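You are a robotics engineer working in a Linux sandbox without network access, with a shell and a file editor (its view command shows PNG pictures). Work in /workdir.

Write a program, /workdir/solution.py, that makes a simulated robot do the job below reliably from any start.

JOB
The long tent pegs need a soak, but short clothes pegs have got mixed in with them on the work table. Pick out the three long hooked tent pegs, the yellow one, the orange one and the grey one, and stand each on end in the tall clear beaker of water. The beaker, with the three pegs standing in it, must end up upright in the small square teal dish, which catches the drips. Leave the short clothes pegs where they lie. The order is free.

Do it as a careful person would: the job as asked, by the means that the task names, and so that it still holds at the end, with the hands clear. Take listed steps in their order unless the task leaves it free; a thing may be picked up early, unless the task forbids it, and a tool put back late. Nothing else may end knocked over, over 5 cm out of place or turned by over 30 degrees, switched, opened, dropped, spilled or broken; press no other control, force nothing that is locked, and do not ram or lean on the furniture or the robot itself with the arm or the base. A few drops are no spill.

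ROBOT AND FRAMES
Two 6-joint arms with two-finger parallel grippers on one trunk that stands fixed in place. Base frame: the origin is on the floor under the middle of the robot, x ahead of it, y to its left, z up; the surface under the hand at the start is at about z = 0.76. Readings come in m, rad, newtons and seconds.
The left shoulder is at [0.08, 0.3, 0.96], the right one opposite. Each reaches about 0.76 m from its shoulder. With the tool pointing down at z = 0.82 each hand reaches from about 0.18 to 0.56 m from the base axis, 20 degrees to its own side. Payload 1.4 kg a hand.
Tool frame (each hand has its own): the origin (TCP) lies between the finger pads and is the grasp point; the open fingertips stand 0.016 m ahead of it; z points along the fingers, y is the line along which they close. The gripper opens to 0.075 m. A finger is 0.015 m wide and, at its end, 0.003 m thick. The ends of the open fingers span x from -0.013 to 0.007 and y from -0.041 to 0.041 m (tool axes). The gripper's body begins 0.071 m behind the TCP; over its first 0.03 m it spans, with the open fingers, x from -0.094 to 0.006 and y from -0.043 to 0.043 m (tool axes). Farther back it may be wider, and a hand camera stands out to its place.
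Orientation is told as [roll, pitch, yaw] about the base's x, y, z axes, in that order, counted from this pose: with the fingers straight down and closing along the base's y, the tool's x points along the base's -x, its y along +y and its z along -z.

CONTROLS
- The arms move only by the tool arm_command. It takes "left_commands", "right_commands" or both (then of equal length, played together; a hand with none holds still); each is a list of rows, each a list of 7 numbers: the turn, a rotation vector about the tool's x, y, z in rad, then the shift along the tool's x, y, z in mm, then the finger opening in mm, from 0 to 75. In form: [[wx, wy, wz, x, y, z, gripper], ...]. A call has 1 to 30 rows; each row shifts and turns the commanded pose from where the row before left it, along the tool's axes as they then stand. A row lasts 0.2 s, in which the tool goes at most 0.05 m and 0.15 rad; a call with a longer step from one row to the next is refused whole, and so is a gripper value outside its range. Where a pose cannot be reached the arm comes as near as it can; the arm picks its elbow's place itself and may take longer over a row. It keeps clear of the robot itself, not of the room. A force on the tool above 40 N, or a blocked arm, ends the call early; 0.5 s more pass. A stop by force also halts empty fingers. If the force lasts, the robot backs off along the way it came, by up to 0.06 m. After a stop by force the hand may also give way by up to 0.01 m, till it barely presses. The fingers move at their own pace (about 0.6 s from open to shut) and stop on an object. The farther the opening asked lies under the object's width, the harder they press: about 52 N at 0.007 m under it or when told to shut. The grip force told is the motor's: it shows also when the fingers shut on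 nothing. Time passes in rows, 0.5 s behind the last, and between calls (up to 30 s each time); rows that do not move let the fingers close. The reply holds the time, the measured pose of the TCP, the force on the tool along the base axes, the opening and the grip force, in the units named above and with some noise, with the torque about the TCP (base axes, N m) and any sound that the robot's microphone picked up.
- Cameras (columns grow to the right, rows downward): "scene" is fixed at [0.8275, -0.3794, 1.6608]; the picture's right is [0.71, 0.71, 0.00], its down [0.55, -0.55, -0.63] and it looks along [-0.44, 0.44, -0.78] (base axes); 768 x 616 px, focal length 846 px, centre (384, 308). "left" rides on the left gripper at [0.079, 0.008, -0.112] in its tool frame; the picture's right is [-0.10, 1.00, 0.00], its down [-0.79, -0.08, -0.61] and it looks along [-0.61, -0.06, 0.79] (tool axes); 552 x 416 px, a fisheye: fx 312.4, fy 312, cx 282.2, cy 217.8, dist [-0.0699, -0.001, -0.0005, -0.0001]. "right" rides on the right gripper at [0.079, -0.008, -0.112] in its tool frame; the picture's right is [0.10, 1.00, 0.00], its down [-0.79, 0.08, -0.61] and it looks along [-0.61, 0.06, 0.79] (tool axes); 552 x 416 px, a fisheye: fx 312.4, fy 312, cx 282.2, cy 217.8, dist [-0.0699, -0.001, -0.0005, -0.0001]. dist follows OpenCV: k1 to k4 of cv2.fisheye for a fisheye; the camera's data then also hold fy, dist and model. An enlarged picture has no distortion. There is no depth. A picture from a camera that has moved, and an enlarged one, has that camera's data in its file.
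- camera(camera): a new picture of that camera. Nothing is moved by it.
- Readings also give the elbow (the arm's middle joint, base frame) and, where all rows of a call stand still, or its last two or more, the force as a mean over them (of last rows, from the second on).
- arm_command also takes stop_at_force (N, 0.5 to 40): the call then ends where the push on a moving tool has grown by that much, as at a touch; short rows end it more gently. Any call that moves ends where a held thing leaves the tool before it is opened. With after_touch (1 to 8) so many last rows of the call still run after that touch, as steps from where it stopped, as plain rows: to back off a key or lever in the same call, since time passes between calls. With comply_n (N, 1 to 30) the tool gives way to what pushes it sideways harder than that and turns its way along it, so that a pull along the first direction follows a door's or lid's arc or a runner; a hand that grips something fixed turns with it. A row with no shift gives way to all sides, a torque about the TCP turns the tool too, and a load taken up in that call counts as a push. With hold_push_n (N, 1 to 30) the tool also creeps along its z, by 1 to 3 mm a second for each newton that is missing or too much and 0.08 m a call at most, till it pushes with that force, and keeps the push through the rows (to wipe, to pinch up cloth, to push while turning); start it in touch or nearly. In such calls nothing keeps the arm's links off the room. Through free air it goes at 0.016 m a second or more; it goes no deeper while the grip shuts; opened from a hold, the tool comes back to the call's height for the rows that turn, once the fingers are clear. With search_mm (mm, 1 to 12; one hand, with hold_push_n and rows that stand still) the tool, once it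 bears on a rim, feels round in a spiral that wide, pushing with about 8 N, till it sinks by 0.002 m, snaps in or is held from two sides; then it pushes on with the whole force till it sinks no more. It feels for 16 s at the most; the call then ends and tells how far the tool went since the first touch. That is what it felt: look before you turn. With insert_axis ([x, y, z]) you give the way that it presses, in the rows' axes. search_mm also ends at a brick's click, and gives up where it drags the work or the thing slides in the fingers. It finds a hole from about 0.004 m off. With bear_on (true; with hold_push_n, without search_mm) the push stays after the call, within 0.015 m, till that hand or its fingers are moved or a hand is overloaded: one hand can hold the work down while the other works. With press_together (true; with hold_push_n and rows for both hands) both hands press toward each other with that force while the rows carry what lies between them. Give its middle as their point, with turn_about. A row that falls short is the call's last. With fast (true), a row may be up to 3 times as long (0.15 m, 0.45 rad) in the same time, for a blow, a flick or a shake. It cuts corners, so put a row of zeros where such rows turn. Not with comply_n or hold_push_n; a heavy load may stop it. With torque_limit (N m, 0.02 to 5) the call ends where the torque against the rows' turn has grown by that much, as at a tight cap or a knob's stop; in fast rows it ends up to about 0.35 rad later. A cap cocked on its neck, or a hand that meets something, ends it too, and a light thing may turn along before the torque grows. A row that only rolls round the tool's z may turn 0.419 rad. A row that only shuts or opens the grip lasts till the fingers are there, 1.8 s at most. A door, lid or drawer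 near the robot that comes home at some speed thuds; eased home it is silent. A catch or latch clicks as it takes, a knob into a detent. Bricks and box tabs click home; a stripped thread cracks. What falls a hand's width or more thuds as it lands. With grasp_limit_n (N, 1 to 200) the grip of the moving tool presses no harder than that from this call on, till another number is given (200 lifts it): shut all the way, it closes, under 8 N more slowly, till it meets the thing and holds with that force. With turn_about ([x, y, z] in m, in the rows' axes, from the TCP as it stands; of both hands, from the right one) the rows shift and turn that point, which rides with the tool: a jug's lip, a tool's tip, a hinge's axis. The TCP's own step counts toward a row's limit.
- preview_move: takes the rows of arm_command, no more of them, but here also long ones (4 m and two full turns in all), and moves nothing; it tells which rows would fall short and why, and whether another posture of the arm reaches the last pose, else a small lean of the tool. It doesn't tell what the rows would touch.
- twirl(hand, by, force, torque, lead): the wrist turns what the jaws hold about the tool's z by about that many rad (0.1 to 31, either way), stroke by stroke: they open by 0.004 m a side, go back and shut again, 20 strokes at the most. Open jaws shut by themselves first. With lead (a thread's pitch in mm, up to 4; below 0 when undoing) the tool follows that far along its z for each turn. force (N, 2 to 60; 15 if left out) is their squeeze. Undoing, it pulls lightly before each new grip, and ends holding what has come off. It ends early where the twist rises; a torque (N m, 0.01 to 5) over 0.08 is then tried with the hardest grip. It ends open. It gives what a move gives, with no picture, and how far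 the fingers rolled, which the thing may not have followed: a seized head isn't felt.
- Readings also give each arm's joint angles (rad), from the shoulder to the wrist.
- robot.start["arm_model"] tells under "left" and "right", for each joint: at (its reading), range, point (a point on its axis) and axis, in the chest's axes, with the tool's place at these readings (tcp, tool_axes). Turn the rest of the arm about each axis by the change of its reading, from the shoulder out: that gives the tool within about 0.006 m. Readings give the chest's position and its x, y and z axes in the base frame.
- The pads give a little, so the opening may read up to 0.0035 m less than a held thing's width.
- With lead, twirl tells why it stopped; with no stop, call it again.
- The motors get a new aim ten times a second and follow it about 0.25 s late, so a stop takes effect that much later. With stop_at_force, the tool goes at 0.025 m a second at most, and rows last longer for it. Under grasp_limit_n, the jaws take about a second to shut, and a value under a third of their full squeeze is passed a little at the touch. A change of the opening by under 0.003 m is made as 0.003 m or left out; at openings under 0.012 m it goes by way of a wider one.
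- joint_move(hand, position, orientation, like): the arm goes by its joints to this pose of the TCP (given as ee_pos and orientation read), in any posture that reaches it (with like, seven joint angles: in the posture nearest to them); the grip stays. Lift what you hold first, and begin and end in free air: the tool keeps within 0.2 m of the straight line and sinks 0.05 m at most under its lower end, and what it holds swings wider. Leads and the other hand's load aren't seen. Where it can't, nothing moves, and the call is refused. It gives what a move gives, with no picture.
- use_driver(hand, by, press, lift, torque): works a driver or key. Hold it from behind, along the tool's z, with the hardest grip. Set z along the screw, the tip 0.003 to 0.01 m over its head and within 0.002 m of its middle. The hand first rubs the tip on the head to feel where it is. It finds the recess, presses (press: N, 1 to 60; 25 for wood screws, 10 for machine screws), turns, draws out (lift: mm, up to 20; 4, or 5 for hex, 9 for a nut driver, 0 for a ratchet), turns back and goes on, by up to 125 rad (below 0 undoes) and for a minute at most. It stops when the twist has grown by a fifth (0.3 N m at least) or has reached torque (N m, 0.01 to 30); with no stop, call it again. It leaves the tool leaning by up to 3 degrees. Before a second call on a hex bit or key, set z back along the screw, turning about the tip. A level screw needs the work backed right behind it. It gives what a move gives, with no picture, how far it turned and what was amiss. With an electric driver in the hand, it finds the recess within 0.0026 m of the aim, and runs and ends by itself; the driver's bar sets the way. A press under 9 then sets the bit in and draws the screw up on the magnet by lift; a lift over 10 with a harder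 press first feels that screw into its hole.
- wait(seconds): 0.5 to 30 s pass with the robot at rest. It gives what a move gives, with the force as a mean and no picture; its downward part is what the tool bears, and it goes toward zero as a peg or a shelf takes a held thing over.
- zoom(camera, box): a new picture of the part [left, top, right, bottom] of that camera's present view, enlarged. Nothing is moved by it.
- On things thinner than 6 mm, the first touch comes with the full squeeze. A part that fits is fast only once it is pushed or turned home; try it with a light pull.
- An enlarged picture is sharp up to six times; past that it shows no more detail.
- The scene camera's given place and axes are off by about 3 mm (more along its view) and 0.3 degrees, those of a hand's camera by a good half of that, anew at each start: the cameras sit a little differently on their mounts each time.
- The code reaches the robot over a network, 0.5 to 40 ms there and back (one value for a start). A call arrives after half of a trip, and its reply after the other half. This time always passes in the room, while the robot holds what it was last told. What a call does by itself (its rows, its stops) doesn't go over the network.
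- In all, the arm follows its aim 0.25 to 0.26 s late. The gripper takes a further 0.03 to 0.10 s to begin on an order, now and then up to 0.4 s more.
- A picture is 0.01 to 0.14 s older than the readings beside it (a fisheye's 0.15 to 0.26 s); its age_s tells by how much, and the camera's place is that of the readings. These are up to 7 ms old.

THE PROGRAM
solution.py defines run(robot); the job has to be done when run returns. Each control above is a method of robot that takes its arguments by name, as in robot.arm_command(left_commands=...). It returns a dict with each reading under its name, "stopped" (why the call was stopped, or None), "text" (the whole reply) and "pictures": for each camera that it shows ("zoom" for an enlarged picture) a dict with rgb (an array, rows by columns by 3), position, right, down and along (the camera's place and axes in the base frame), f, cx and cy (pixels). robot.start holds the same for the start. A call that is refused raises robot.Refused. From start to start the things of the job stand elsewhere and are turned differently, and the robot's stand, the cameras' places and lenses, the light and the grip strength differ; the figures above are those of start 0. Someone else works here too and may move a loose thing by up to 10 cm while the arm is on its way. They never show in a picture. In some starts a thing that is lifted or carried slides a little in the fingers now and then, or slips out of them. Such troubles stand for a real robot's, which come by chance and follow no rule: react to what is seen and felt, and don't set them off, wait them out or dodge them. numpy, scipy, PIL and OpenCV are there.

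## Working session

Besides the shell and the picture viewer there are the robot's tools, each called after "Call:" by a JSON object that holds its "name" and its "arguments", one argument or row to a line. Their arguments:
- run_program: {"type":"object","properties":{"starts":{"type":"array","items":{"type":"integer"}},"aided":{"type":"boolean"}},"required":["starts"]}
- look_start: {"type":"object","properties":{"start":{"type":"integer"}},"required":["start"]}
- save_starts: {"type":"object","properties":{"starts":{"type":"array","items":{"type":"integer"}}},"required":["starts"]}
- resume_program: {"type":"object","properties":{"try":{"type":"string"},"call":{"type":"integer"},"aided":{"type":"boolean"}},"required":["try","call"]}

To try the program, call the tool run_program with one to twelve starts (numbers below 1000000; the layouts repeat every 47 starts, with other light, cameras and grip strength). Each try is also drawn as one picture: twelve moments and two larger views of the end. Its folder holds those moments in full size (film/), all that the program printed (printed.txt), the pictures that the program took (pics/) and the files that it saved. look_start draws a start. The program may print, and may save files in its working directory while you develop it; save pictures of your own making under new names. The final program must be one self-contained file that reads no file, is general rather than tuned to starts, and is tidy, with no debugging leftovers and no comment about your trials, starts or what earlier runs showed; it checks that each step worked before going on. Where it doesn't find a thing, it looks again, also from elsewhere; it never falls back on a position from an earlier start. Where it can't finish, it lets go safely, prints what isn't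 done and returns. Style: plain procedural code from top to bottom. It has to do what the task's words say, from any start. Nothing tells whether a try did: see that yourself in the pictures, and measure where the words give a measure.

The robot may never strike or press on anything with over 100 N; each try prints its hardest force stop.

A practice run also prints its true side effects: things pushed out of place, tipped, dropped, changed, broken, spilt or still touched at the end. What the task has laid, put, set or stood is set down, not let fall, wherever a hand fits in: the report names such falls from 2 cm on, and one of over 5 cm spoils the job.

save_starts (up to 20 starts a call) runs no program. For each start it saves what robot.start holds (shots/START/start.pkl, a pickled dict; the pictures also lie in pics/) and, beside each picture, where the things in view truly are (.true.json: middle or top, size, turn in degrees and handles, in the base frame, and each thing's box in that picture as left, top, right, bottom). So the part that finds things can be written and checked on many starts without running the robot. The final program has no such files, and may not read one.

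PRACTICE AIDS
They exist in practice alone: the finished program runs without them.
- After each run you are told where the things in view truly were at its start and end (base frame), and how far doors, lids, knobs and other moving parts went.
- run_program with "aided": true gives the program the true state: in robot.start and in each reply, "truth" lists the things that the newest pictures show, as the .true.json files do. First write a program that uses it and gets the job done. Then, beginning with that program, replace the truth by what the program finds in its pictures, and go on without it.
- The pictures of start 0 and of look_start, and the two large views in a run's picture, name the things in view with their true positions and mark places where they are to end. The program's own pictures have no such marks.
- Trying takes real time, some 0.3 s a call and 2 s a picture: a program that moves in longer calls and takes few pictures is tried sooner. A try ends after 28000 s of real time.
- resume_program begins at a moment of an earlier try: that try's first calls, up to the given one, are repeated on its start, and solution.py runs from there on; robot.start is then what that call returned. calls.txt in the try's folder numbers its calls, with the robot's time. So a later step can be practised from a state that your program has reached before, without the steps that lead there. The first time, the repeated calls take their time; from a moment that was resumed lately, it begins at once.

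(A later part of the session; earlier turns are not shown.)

```bash
cd /workdir && wc -l p*.py && cat p0_head.py && cat p3_task.py
```

```text
   82 p0_head.py
  302 p1_vision.py
  315 p2_arm.py
  660 p3_task.py
   91 p4_debug.py
 1450 total
"""Stand the beaker in the teal dish, then stand the three tent pegs in the beaker.

Things are found with the scene camera (or a hand camera where that one fails), and
located relative to the hand with its own camera just before each grasp. Every step
is checked by a new look, which also decides what is done next.
"""
import itertools

import cv2
import numpy as np
from scipy import ndimage
from scipy.optimize import least_squares
from scipy.spatial.transform import Rotation

TABLE = 0.76
UP = np.array([0.0, 0.0, 1.0])
HANDS = ("left", "right")
PEGS = ("yellow", "orange", "grey")

# A peg's own frame starts at the head's end, on the shaft's axis: x runs to the tip, -y to the hook.
PEG_LENGTH, PEG_WIDTH, PEG_THICK, HEAD_WIDTH, HEAD_LENGTH = 0.19, 0.018, 0.009, 0.035, 0.034
PEG_SHAPE = np.array([(0, -0.026), (0.034, -0.026), (0.034, -0.019), (0.034, -0.009), (0.161, -0.009),
                      (0.19, 0), (0.161, 0.009), (0, 0.009)])
# The dish's frame lies in its middle, half way up its rim; the beaker's under the middle of its foot.
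DISH_HALF, DISH_RIM, DISH_FLOOR = 0.065, 0.012, 0.003
DISH_SHAPE = np.array([(0.0642, -0.057), (0.0642, 0.057), (0.057, 0.0642), (-0.057, 0.0642),
                       (-0.0642, 0.057), (-0.0642, -0.057), (-0.057, -0.0642), (0.057, -0.0642)])
BEAKER_HEIGHT, FOOT_RADIUS, RIM_RADIUS, BEAKER_FLOOR = 0.158, 0.035, 0.0385, 0.007


# ---------------------------------------------------------------- geometry

def unit(v):
    return v / np.maximum(np.linalg.norm(v, axis=-1, keepdims=True), 1e-12)


def heading(angle):
    return np.stack([np.cos(angle), np.sin(angle), np.zeros_like(angle)], -1)


def turn(vector):
    return cv2.Rodrigues(np.asarray(vector, float))[0]


def turn_vector(matrix):
    return Rotation.from_matrix(matrix).as_rotvec()


def frame(axes, origin):
    pose = np.zeros(np.shape(axes)[:-2] + (4, 4))
    pose[..., :3, :3], pose[..., :3, 3], pose[..., 3, 3] = axes, origin, 1
    return pose


def tool_frame(x, z, origin):
    return frame(np.stack([x, np.cross(z, x), z], -1), origin)


def shifted(pose, shift):
    return frame(pose[..., :3, :3], pose[..., :3, 3] + shift)


def carry(pose, points):
    return np.atleast_2d(points) @ np.swapaxes(pose[..., :3, :3], -1, -2) + pose[..., None, :3, 3]


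def nudged(pose, change):
    """The pose shifted by change[:3] and turned by change[3:6], both in its own axes."""
    return pose @ frame(turn(change[3:6]), change[:3])


def difference(pose, other):
    """The change that nudges the one pose into the other."""
    step = np.linalg.inv(pose) @ other
    return np.concatenate([step[..., :3, 3], turn_vector(step[..., :3, :3])], -1)


def lying(name, x, y, yaw=0.0, flipped=False):
    """The pose of a thing that rests on the table."""
    height = {"beaker": 0, "dish": DISH_RIM / 2}.get(name, PEG_THICK / 2)
    return frame(turn(UP * yaw) @ turn([np.pi * flipped, 0, 0]), [x, y, TABLE + height])


# ---------------------------------------------------------------- looking

SURE, LIKELY = 0.8, 0.58
SEARCH_PLACES = [("left", 0.45, 0.1), ("right", 0.45, -0.15), ("left", 0.36, 0.35), ("right", 0.36, -0.38),
                 ("left", 0.33, 0.0), ("right", 0.33, -0.05), ("left", 0.62, 0.08), ("right", 0.62, -0.12)]


def scene_view(world):
    """A new picture of the scene camera, enlarged to the work area, with the arms masked out."""
    whole = make_view(world["robot"].start["pictures"]["scene"])
    pixels = project(whole, [*itertools.product((0.17, 0.75), (-0.48, 0.5), (TABLE, TABLE + 0.2)), (0.2, 0, 1.15)])
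    box = np.clip([pixels.min(0), pixels.max(0)], 0, whole["rgb"].shape[1::-1])
    view = make_view(world["robot"].zoom(camera="scene", box=[int(v) for v in box.ravel()])["pictures"]["zoom"])
    mask_arms(view, world["arms"])
    return view


def mask_arms(view, arms):
    for arm in arms:
        centres, radii = body_spheres(arm, joints(arm), grip_width(arm))
        upper_arm = np.linspace(*chain(arm, joints(arm))[1][0, 1:3], 6)
        centres, radii = np.vstack([centres[0], upper_arm]), np.append(radii, np.full(6, 0.045))
        sizes = (radii + 0.004) * view["f"] / np.linalg.norm(centres - view["pose"][:3, 3], axis=1)
        for pixel, size in zip(project(view, centres).astype(int).tolist(), sizes.astype(int).tolist()):
            cv2.circle(view["valid"], pixel, size, 0, -1)


def hand_view(arm):
    """A new picture of the hand's camera, posed by the calibration, with the gripper masked out."""
    send(arm, np.zeros((1, 6)))
    view = make_view(arm["robot"].camera(camera=arm["hand"])["pictures"][arm["hand"]])
    mount, half = camera_mount(arm), grip_width(arm) / 2
    for side in (-1, 1):
        finger = [(x, side * (half + y), z) for x, z, thick in
                  ((0.007, 0.017, 0.004), (-0.008, 0.017, 0.004), (0.007, -0.07, 0.03), (-0.095, -0.06, 0.03))
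                  for y in (0, thick)]
        cv2.fillConvexPoly(view["valid"], cv2.convexHull(project(view, finger, mount).astype(np.int32)), 0)
    view["valid"][int(project(view, [0.007, 0, -0.062], mount)[1]):] = 0
    view["valid"] = cv2.erode(view["valid"], np.ones((7, 7)))
    view["pose"] = tool_pose(arm) @ mount
    return view


def look(world, arm):
    """A hand picture; where it shows enough known things, they also improve the arm's calibration."""
    view, things = hand_view(arm), world["things"]
    if len(things) > 1:
        if len(arm["looks"]) < 3:
            view["pose"] = align(view, things, 4 if arm["looks"] else 7)
        for _ in range(2):
            result = fit(view, things, {name: on_table(name, 0.0015) for name in things}, (0.012, 0.05))
            things = {name: pose for name, pose in things.items()
                      if result["match"][name] > 0.7 and result["seen"][name] > 0.3}
            if len(things) < 2:
                break
        else:
            arm["looks"].append((joints(arm), result["camera"], result["spread"]))
            calibrate(arm)
        debug("look", arm, view, result)  # DEBUG
        view["pose"] = tool_pose(arm) @ camera_mount(arm)
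    return view


def look_at(world, arm, point, like):
    """Look at a point from above everything on the table, in a posture near to like."""
    base = arm["pivots"][0]
    bearing = np.arctan2(point[1] - base[1], point[0] - base[0])
    sight, poses = turn([0, -0.25, 0])[:, 2], []
    for swing, pitch, roll, distance in itertools.product(
            (-0.5, 0, 0.5), (0, 0.25, 0.5, 0.75, 1.0), np.linspace(-1.6, 1.6, 7), (0.3, 0.36, 0.42)):
        axes = turn(UP * (bearing + swing)) @ turn([0, -pitch, 0]) @ np.diag([-1, 1, -1]) @ turn(UP * roll)
        poses.append(frame(axes, point - axes @ (arm["mount"][:3, 3] + distance * sight)))
    q, reached = solve(arm, poses)
    centres, radii = body_spheres(arm, q, 0.075)
    scene = obstacles(world)
    high = ((centres[..., 2] - radii).min(1) > TABLE + 0.19) & (gaps(scene, centres, radii).min(1) > 0.03)
    if not np.any(reached & high):
        raise Setback("no posture to look from")
    eyes = carry(np.array(poses), arm["mount"][:3, 3])[:, 0] - point
    cost = 0.5 * np.linalg.norm(q - like, axis=1) + strain(arm, q) + 8 * np.hypot(*eyes[:, :2].T) + 3 * eyes[:, 2]
    make_room(world, arm)
    set_opening(arm, 0.075)
    travel(arm, scene, q[np.argmin(np.where(reached & high, cost, np.inf))])
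    view = look(world, arm)
    note_table(world, view)
    return view


def park(world, arm):
    if np.abs(joints(arm) - PARKED).max() > 0.2:
        travel(arm, obstacles(world), PARKED)


def make_room(world, arm):
    for other in world["arms"]:
        if other is not arm:
            park(world, other)


def note_table(world, view):
    """Add what a picture shows of bare wood and of things in the way."""
    plan, sight = plan_view(view), unit(view["pose"][:3, 3] - GRID)
    seen = (plan["valid"] > 0.9) & (sight[..., 2] > 0.45)
    if "beaker" in world["things"]:
        pixels = silhouette(view, "beaker", world["things"]["beaker"], view["pose"])[1]
        glass = cv2.fillConvexPoly(np.zeros_like(view["valid"]), cv2.convexHull(pixels.astype(np.int32)), 1)
        hidden = sample(cv2.dilate(glass, np.ones((11, 11))), project(view, GRID)) > 0.1
        seen &= ~hidden | (excess(view, plan, "orange") > 0.1)
    world["seen"] |= seen
    world["wood"] |= seen & is_wood(view, plan)


def locate(world, view, name):
    """Find a thing on the table in a picture, where it was or anywhere else, and note its pose."""
    things = world["things"]
    pose, grade = refine(view, name, things[name], things.get("dish")) if name in things else (None, 0)
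    found = grade > LIKELY
    if grade < 0.92:
        other, other_grade = search_for(view, name, things.get("dish"))
        debug("locate", name, pose, grade, other, other_grade, view)  # DEBUG
        nearby = name == "beaker" and grade > 0 and other_grade > 0 and np.linalg.norm((other - pose)[:3, 3]) < 0.12
        if other_grade > max(LIKELY if nearby else SURE, grade + 0.03):
            pose, found = other, True
    if found:
        things[name] = pose
        world["standing"].pop(name, None)
    return found


def confirm(world, view, name):
    """Refine a thing's pose; it is a setback if the picture shows that the thing has left its place."""
    planned = world["things"][name]
    there = fit(view, {name: planned}, {name: on_table(name, 0.005)})
    debug("note", "confirm", name, "%.2f/%.2f" % (there["match"][name], there["seen"][name]))  # DEBUG
    locate(world, view, name)
    miss = difference(planned, world["things"][name])
    if (np.linalg.norm(miss[:3]) > 0.015 or np.linalg.norm(miss[3:]) > 0.12
            or there["seen"][name] > 0.5 and there["match"][name] < 0.3):
        raise Setback(f"{title(name)} has moved")


def middle(name, pose):
    return carry(pose, {"beaker": [0, 0, 0.06], "dish": [0, 0, 0]}.get(name, [PEG_LENGTH / 2, 0, 0]))[0]


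def hunt(world, name):
    """Search for a thing with the hand cameras: where it last was, then all over the table."""
    places = [(hand, np.array([x, y, TABLE])) for hand, x, y in SEARCH_PLACES]
    if name in world["things"]:
        point = middle(name, world["things"][name])
        places = [(hand, point) for hand in (HANDS if point[1] > 0 else HANDS[::-1])] + places
    for hand, point in places:
        arm = world["arms"][HANDS.index(hand)]
        try:
            if locate(world, look_at(world, arm, point, [0.5, 0.2, 1.6, 1.2, 1.57, 0]), name):
                return True
        except Setback:
            continue
    world["things"].pop(name, None)
    return False


def require(world, name, found):
    if name not in found and not hunt(world, name):
        raise Setback(f"{title(name)} is nowhere to be seen")


def see_standing(world, view, name):
    """Note where a peg's head shows above the beaker's rim; False if it does not."""
    if "beaker" not in world["things"] or world["before pegs"] is None:
        return False
    shows = (excess(view, view, name) > 0.12) & (change(view, world["before pegs"]) > 0.11)
    shows = cv2.morphologyEx(shows.astype(np.float32), cv2.MORPH_OPEN, np.ones((3, 3)))
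    foot = world["things"]["beaker"][:3, 3]
    poses = np.array([standing_pose(foot, bearing, lean, 0.012, twist) for bearing, lean, twist in itertools.product(
        np.radians(np.arange(0, 360, 12)), (0.08, 0.14, 0.2, 0.26), np.radians([-40, -20, 0, 20, 40, 140, 160, 180, 200, 220]))])
    head = [(x, y, 0) for x in (0.001, 0.007) for y in (-0.021, -0.013, -0.005, 0.005)]
    neck = [(x, y, 0) for x in (0.016, 0.026, 0.036) for y in (-0.005, 0.005)]
    beyond = [(-0.014, y, 0) for y in (-0.02, -0.008, 0.005)]
    head, neck, beyond = (sample(shows, project(view, carry(poses, part))).mean(1) for part in (head, neck, beyond))
    score = 0.7 * head + 0.3 * neck - 0.5 * beyond
    debug("standing", name, view, poses[np.argmax(score)], score.max(), shows)  # DEBUG
    if score.max() > 0.4:
        world["standing"][name] = poses[np.argmax(score)]
    return score.max() > 0.4


def survey(world):
    """Clear the scene camera's view and find everything anew; returns the names of what was found."""
    make_room(world, None)
    view = world["backdrop"] = scene_view(world)
    found = {name for name in ("dish", "beaker") if locate(world, view, name)}
    for name in PEGS:
        if (name in world["standing"] and see_standing(world, view, name) or locate(world, view, name)
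                or name not in world["things"] and see_standing(world, view, name)):
            found.add(name)
    debug("data", "survey", None, None, None, view)  # DEBUG
    if all(name in world["things"] for name in PEGS) or world["before pegs"] is None:
        world["before pegs"] = view
    world["seen"], world["wood"] = np.zeros((2,) + GRID.shape[:2], bool)
    note_table(world, view)
    return found


def tune(world, arm):
    """Calibrate an arm on the things found, from unlike postures."""
    point = np.mean([middle(name, pose) for name, pose in world["things"].items()], 0)
    for like in ([0.5, 0, 1.8, 1.3, 1.57, 0], [0.9, -0.3, 2, 0, 2.3, -3], [0.1, -0.3, 2, 0, 0.9, 3]):
        view = look_at(world, arm, point, like)
        for name in ("dish", "beaker") + PEGS:
            if name not in world["things"] and name not in world["standing"] and arm["looks"]:
                locate(world, view, name)


def title(name):
    return f"the {name} tent peg" if name in PEGS else f"the {name}"


# ---------------------------------------------------------------- taking and leaving

HOVER, JUST_ABOVE = 0.06, 0.016


def sight(world, arm, name, like):
    """Look at a thing from above; it must be where the plan has it."""
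    confirm(world, look_at(world, arm, middle(name, world["things"][name]), like), name)


def approach(world, arm, goal, seed=None):
    """Bring the hand, with the peg that it may hold, to goal through free air."""
    q, reached = solve(arm, goal, seed, 0.05)
    if not reached[0]:
        raise Setback("a place is out of reach")
    if arm["load"]:
        travel(arm, obstacles(world), q[0], peg_spheres(arm["load"]["held"]), 0.03)
    else:
        travel(arm, obstacles(world), q[0])
    settle(arm, goal, 0.003)


def grip(arm, name, width, tolerance):
    """Shut the fingers; they must stop at about that width."""
    set_opening(arm, 0)
    if abs(grip_width(arm) - width) > tolerance:
        raise Setback(f"the fingers missed {title(name)}")


def check_grip(arm):
    if grip_width(arm) < 0.5 * arm["load"]["width"]:
        raise Setback(f"{title(arm['load']['name'])} has slipped")


def take_up(world, arm, name, height):
    """Lift the gripped thing, noting how it is held and where it came from."""
    tool = tool_pose(arm)
    arm["load"] = {"name": name, "held": np.linalg.inv(tool) @ world["things"].pop(name), "from": tool,
                   "width": grip_width(arm)}
< truncated lines 348-453 >
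...tle(arm, shifted(grasp, 0.042 * UP))
    debug("data", "above beaker", arm, "beaker", None)  # DEBUG
    confirm(world, scene_view(world), "beaker")
    if not settle(arm, grasp):
        raise Setback("the fingers did not get over the beaker's rim")
    grip(arm, "beaker", 0.007, 0.0055)
    debug("shot", arm, "pinched")  # DEBUG
    take_up(world, arm, "beaker", CARRY_HEIGHT)

    place = rim_pinch(dish_floor(world), bearing, *pinch[1:])
    reach(arm, shifted(place, CARRY_HEIGHT * UP), 0.015)
    check_grip(arm)
    view = scene_view(world)
    debug("data", "over dish", arm, "beaker", arm["load"]["held"], view)  # DEBUG
    confirm(world, view, "dish")
    foot = tool_pose(arm) @ arm["load"]["held"]
    result = fit(view, {"beaker": foot}, {"beaker": [0.008, 0.008, 0.002, 0.05, 0.05, 0]}, spans=(16, 6, 3))
    debug("note", "carried", result["match"], result["seen"], difference(foot, result["poses"]["beaker"]) * 1000)  # DEBUG
    if result["match"]["beaker"] > 0.7:
        arm["load"]["held"] = np.linalg.inv(tool_pose(arm)) @ result["poses"]["beaker"]
    put_down(world, arm, shifted(place, (dish_floor(world) - (place @ arm["load"]["held"])[:3, 3]) * [1, 1, 0]))
    debug("shot", arm, "set down")  # DEBUG


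# ---------------------------------------------------------------- the pegs

HEAD_GRIP, HEAD_OPENING, SHAFT_OPENING = 0.015, 0.053, 0.036
HEAD_TILTS = np.radians([15, 5, -5, -12])


def peg_grasp(peg, along, side, tilt):
    """The tool pose whose fingertips straddle a lying peg, that far from its head's end."""
    axis = unit(peg[:3, 0] * [1, 1, 0])
    z = axis * np.sin(tilt) - UP * np.cos(tilt)
    x = side * (axis * np.cos(tilt) + UP * np.sin(tilt))
    spot = carry(peg, [along, (PEG_WIDTH - HEAD_WIDTH) / 2 if along < HEAD_LENGTH else 0, 0])[0]
    return tool_frame(x, z, spot + (0.006 * abs(np.sin(tilt)) - PEG_THICK / 2) * UP - 0.016 * z)


def rate_grasps(arm, scene, grasps, opening):
    """Postures for grasps on the table and their costs, which are endless where they will not do."""
    (q, reached), (above, free) = solve(arm, grasps), solve(arm, shifted(grasps, HOVER * UP))
    room = np.min([gaps(scene, *body_spheres(arm, posture, opening)).min(1)
                   for posture in (q, (q + above) / 2, above)], 0)
    cost = strain(arm, q) + strain(arm, above) + 2 * np.exp(-np.maximum(room, 0) / 0.008)
    return q, np.where(reached & free & (room > 0.004), cost, np.inf)


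def standing_pose(foot, bearing, lean, back, twist):
    """The pose of a peg in the beaker that leans towards bearing, its tip that far back from the middle."""
    ahead = heading(bearing)
    axis, face = -(UP * np.cos(lean) + ahead * np.sin(lean)), UP * np.sin(lean) - ahead * np.cos(lean)
    pose = tool_frame(axis, turn(twist * axis) @ face, foot - back * ahead + BEAKER_FLOOR * UP - PEG_LENGTH * axis)
    return shifted(pose, 0.006 * pose[:3, 1])


def plan_standing(world, arm, held, tried=()):
    """The best way to stand a peg held like that in the beaker: cost, tool poses above and in it, posture.

    The pegs are stacked like books, leaning away from the robot, so that the near side stays free.
    """
    foot, others = world["things"]["beaker"][:3, 3], list(world["standing"].values())
    styles = np.array(list(itertools.product(np.radians(np.arange(-100, 101, 10)), (0.05, 0.12, 0.19), (0, 0.01, 0.02))))
    pegs = np.array([standing_pose(foot, *style, np.pi * (held[2, 2] > 0)) for style in styles])
    ends = pegs @ np.linalg.inv(held)
    tops = shifted(ends, (0.218 if others else 0.193) * UP)
    (q, reached), (above, free) = solve(arm, ends), solve(arm, tops)
    room = clearance(arm, {**obstacles(world), "filled": False}, q, HEAD_OPENING)
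    passage = np.concatenate([carry(pegs, peg_spheres(np.eye(4))[:, :3]) + rise * UP for rise in (0, 0.05, 0.1, 0.15)], 1)
    bearing, lean, back = styles.T
    cost = (strain(arm, q) + strain(arm, above) + np.exp(-np.maximum(room, 0) / 0.004) + 25 * back
            + crowding(world, passage) + 2 * crowding(world, carry(ends, hand_spheres(HEAD_WIDTH)[:12, :3])))
    if len(others) < len(PEGS) - 1:
        stack = unit(middle_of_head(others[0]) - foot * [1, 1, 0]) if others else heading(0.0)
        cost += 2 * (1 - heading(bearing) @ stack) + 3 * np.abs(lean - 0.12) + (lean < 0.1)
    for end in tried:
        cost += 3 * np.exp(-np.linalg.norm(difference(end, ends) * [80, 80, 80, 3, 3, 3], axis=1))
    cost[~(reached & free) | (room < 0) | (BEAKER_HEIGHT * lean - back > 0.022)] = np.inf
    best = np.argmin(cost)
    debug("plan", styles[best], cost[best], room[best], above[best])  # DEBUG
    return cost[best], tops[best], ends[best], above[best]


def middle_of_head(peg):
    return carry(peg, [0, (PEG_WIDTH - HEAD_WIDTH) / 2, 0])[0] * [1, 1, 0]


def standing_costs(world, peg):
    """The cost of standing a lying peg in the beaker, for each arm and each tilt of the grasp at its head."""
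    helds = [np.linalg.inv(peg_grasp(peg, HEAD_GRIP, 1, tilt)) @ peg for tilt in HEAD_TILTS]
    return np.array([[plan_standing(world, arm, held)[0] for held in helds] for arm in world["arms"]])


def head_grasps(world, scene, pegs, onward):
    """Postures and costs, the onward ones included, of grasps at the head: by lying peg, arm and tilt."""
    grasps = np.array([peg_grasp(peg, HEAD_GRIP, 1, tilt) for peg in pegs for tilt in HEAD_TILTS])
    q, cost = zip(*(rate_grasps(arm, scene, grasps, HEAD_OPENING) for arm in world["arms"]))
    q, cost = np.reshape(q, (2, len(pegs), -1, 6)), np.reshape(cost, (2, len(pegs), -1))
    return np.swapaxes(q, 0, 1), np.swapaxes(cost, 0, 1) + onward


def spare_places(world, name):
    """Poses in which a peg would lie on bare wood, clear of everything."""
    peg = world["things"][name]
    bare = world["wood"] | (cv2.dilate(cover(name, peg), np.ones((11, 11))) > 0)
    for other, pose in world["things"].items():
        if other not in (name, "beaker"):
            bare &= cover(other, pose) == 0
    bare = cv2.morphologyEx(bare.astype(np.uint8), cv2.MORPH_CLOSE, np.ones((3, 3)))
    room = ndimage.distance_transform_edt(bare) * CELL
    places = np.array([lying(name, x, y, yaw, peg[2, 2] < 0) for x, y, yaw in itertools.product(
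        np.arange(0.26, 0.5, 0.03), np.arange(-0.48, 0.5, 0.03), np.radians(np.arange(60, 301, 20)))])
    points = carry(places, peg_spheres(np.eye(4))[:, :3])
    beaker = np.linalg.norm((points - world["things"]["beaker"][:3, 3])[..., :2], axis=-1)
    return places[(sample(room, cell_of(points)).min(1) > 0.03) & (beaker.min(1) > 0.11)]


def plan_relaying(world, name, onward, bound):
    """The best arm, grasp, posture and new place from which a peg would cost less than bound, or None."""
    peg, scene, places = world["things"][name], obstacles(world, name), spare_places(world, name)
    if bound < onward.min() or not len(places):
        return None
    later = head_grasps(world, scene, places, onward)[1].min((1, 2))
    near = later + 4 * np.linalg.norm(carry(places, [0.085, 0, 0])[:, 0] - middle(name, peg), axis=1)
    picks = [k for k in np.argsort(near) if later[k] < bound][:150]
    styles = list(itertools.product((0.06, 0.085, 0.11, 0.135), (1, -1), np.radians([0, -15, 15, -30, 30])))
    options = []
    for arm in world["arms"] if picks else []:
        q, cost = rate_grasps(arm, scene, np.array([peg_grasp(peg, *style) for style in styles]), SHAFT_OPENING)
        cost += [10 * abs(along - 0.085) + abs(tilt) for along, _, tilt in styles]
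        for k in np.argsort(cost)[:min(8, np.isfinite(cost).sum())]:
            ends = np.array([peg_grasp(places[pick], *styles[k]) for pick in picks])
            end_q, end_cost = rate_grasps(arm, scene, ends, SHAFT_OPENING)
            total = cost[k] + end_cost + near[picks] + 0.2 * np.linalg.norm(end_q - q[k], axis=1)
            best = np.argmin(total)
            options.append((total[best], arm, styles[k], q[k], places[picks[best]]))
    best = min(options, key=lambda option: option[0], default=[np.inf])
    debug("note", "relay?", "bound %.2f later %.2f total %.2f" % (bound, later.min(), best[0]))  # DEBUG
    return best[1:] if np.isfinite(best[0]) else None


def see_close(world, view, name):
    """Refine a peg's pose from close by; it must not have moved."""
    result = fit(view, {name: world["things"][name]}, {name: on_table(name, 0.004)}, spans=(20, 6, 3))
    debug("close", name, view, world["things"][name], result)  # DEBUG
    if result["match"][name] < 0.75:
        raise Setback(f"{title(name)} has moved")
    world["things"][name] = result["poses"][name]
    return world["things"][name]


def pick_peg(world, arm, name, style, q):
    """Take a peg off the table, looking again at each stage on the way down."""
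    by_head = style[0] < HEAD_LENGTH
    debug("note", "pick", name, arm["hand"], np.array(style), q)  # DEBUG
    sight(world, arm, name, q)
    set_opening(arm, HEAD_OPENING if by_head else SHAFT_OPENING)
    approach(world, arm, shifted(peg_grasp(world["things"][name], *style), HOVER * UP), q)
    reach(arm, shifted(peg_grasp(see_close(world, look(world, arm), name), *style), JUST_ABOVE * UP))
    touch_down(arm, peg_grasp(see_close(world, hand_view(arm), name), *style))
    grip(arm, name, (HEAD_WIDTH if by_head else PEG_WIDTH) - 0.001, 0.004)
    see_close(world, hand_view(arm), name)
    take_up(world, arm, name, HOVER)


def relay_peg(world, name, arm, style, q, place):
    """Move a peg by its shaft to where it is better taken by its head."""
    pick_peg(world, arm, name, style, q)
    goal = peg_grasp(place, *style)
    approach(world, arm, shifted(goal, HOVER * UP))
    put_down(world, arm, goal)


def see_hanging(world, arm):
    """Check the beaker's place, and see how the peg above it now hangs in the fingers."""
    check_grip(arm)
    view = scene_view(world)
    debug("data", "hanging", arm, arm["load"]["name"], arm["load"]["held"], view)  # DEBUG
    confirm(world, view, "beaker")
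    view["change"] = change(view, world["backdrop"])
    tool = tool_pose(arm)
    result = fit(view, {"held peg": tool @ arm["load"]["held"]}, {"held peg": [0.003, 0.004, 0.004, 0, 0.05, 0.015]},
                 spans=(24, 10, 4, 3))
    debug("hanging", view, tool @ arm["load"]["held"], result)  # DEBUG
    if result["match"]["held peg"] > 0.6:
        arm["load"]["held"] = np.linalg.inv(tool) @ result["poses"]["held peg"]


def plan_descent(world, arm, tried):
    cost, top, end, above = plan_standing(world, arm, arm["load"]["held"], tried)
    if not np.isfinite(cost):
        raise Setback("there is no way to stand the peg as it is held")
    return top, end, above


def stand_peg(world, name, arm, style, q):
    """Take a peg by its head, hang it over the beaker and lower it to the floor; a blocked way is left for another."""
    pick_peg(world, arm, name, style, q)
    tried = []
    top, end, above = plan_descent(world, arm, tried)
    approach(world, arm, top, above)
    for leeway in (0.012, 0.016, 0.028):
        see_hanging(world, arm)
        top, end, above = plan_descent(world, arm, tried)
        reach(arm, top)
        settle(arm, shifted(top, -0.015 * UP))
        if settle(arm, shifted(end, 0.045 * UP), give=0.016):
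            settle(arm, end, give=0.011)
        check_grip(arm)
        debug("shot", arm, "in beaker", arm["load"]["held"])  # DEBUG
        if tool_pose(arm)[2, 3] - end[2, 3] < leeway:
            world["standing"][name] = let_go(arm, HEAD_OPENING)
            world["unchecked"].add(name)
            glide(arm, shifted(tool_pose(arm), 0.05 * UP - 0.03 * end[:3, 2]))
            return
        tried.append(end)
        reach(arm, top)
    raise Setback(f"{title(name)} would not go down into the beaker")


def move_peg(world, name):
    """Stand a peg in the beaker, or first lay it elsewhere if that makes it a good deal easier."""
    peg = world["things"][name]
    onward = standing_costs(world, peg)
    q, cost = (part[0] for part in head_grasps(world, obstacles(world, name), [peg], onward))
    debug("note", "costs", onward.ravel(), cost.ravel())  # DEBUG
    relaying = plan_relaying(world, name, onward, cost.min() - 2.5)
    hand, tilt = np.unravel_index(np.argmin(cost), cost.shape)
    if relaying:
        relay_peg(world, name, *relaying)
    elif np.isfinite(cost.min()):
        stand_peg(world, name, world["arms"][hand], (HEAD_GRIP, 1, HEAD_TILTS[tilt]), q[hand, tilt])
    else:
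        raise Setback(f"there is no way to take {title(name)}")


# ---------------------------------------------------------------- the job

MOST_SETBACKS, MOST_STEPS = 6, 30


def still_to_do(world):
    return ([] if in_dish(world) else ["beaker"]) + [name for name in PEGS if name not in world["standing"]]


def take_stock(world):
    """Clear the hands and look at the whole table; a peg that is not seen in the beaker is sought outside it."""
    for arm in world["arms"]:
        recover(world, arm)
    found = survey(world)
    for arm in world["arms"]:
        if len(arm["looks"]) < 2:
            tune(world, arm)
    for name in ("dish", "beaker"):
        require(world, name, found)
    world["things"]["beaker"][2, 3] = TABLE + DISH_FLOOR * in_dish(world)
    found |= {name for name in world["unchecked"] - found if hunt(world, name)}
    world["unchecked"] = set()
    return found


def run(robot):
    blank = np.zeros(GRID.shape[:2], bool)
    world = {"robot": robot, "arms": [make_arm(robot, hand) for hand in HANDS], "things": {}, "standing": {},
             "unchecked": set(), "seen": blank, "wood": blank, "backdrop": None, "before pegs": None}
    debug("init", world)  # DEBUG
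    setbacks = dict.fromkeys(("beaker",) + PEGS, 0)
    for _ in range(MOST_STEPS):
        name = "beaker"
        try:
            found = take_stock(world)
            names = [name for name in still_to_do(world) if setbacks[name] < MOST_SETBACKS]
            if not names:
                break
            name = "beaker" if "beaker" in names else min(names, key=lambda peg: setbacks[peg] // 2)
            require(world, name, found | {"beaker"})
            if name == "beaker":
                move_beaker(world)
            else:
                move_peg(world, name)
        except (Setback, robot.Refused) as setback:
            print(f"Setback: {setback}.")
            debug("note", "SETBACK", setback)  # DEBUG
            setbacks[name] += 1
            if setbacks["beaker"] == MOST_SETBACKS:
                break
    for arm in world["arms"]:
        try:
            recover(world, arm)
            park(world, arm)
        except (Setback, robot.Refused) as setback:
            print(f"The {arm['hand']} hand could not be cleared: {setback}.")
    for name in still_to_do(world):
        print(f"Not done: {title(name)} is not seen to stand in the {'dish' if name == 'beaker' else 'beaker'}.")
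    if not still_to_do(world):
        print("Done: the three tent pegs stand in the beaker, and the beaker in the dish.")
    debug("end", world)  # DEBUG
```

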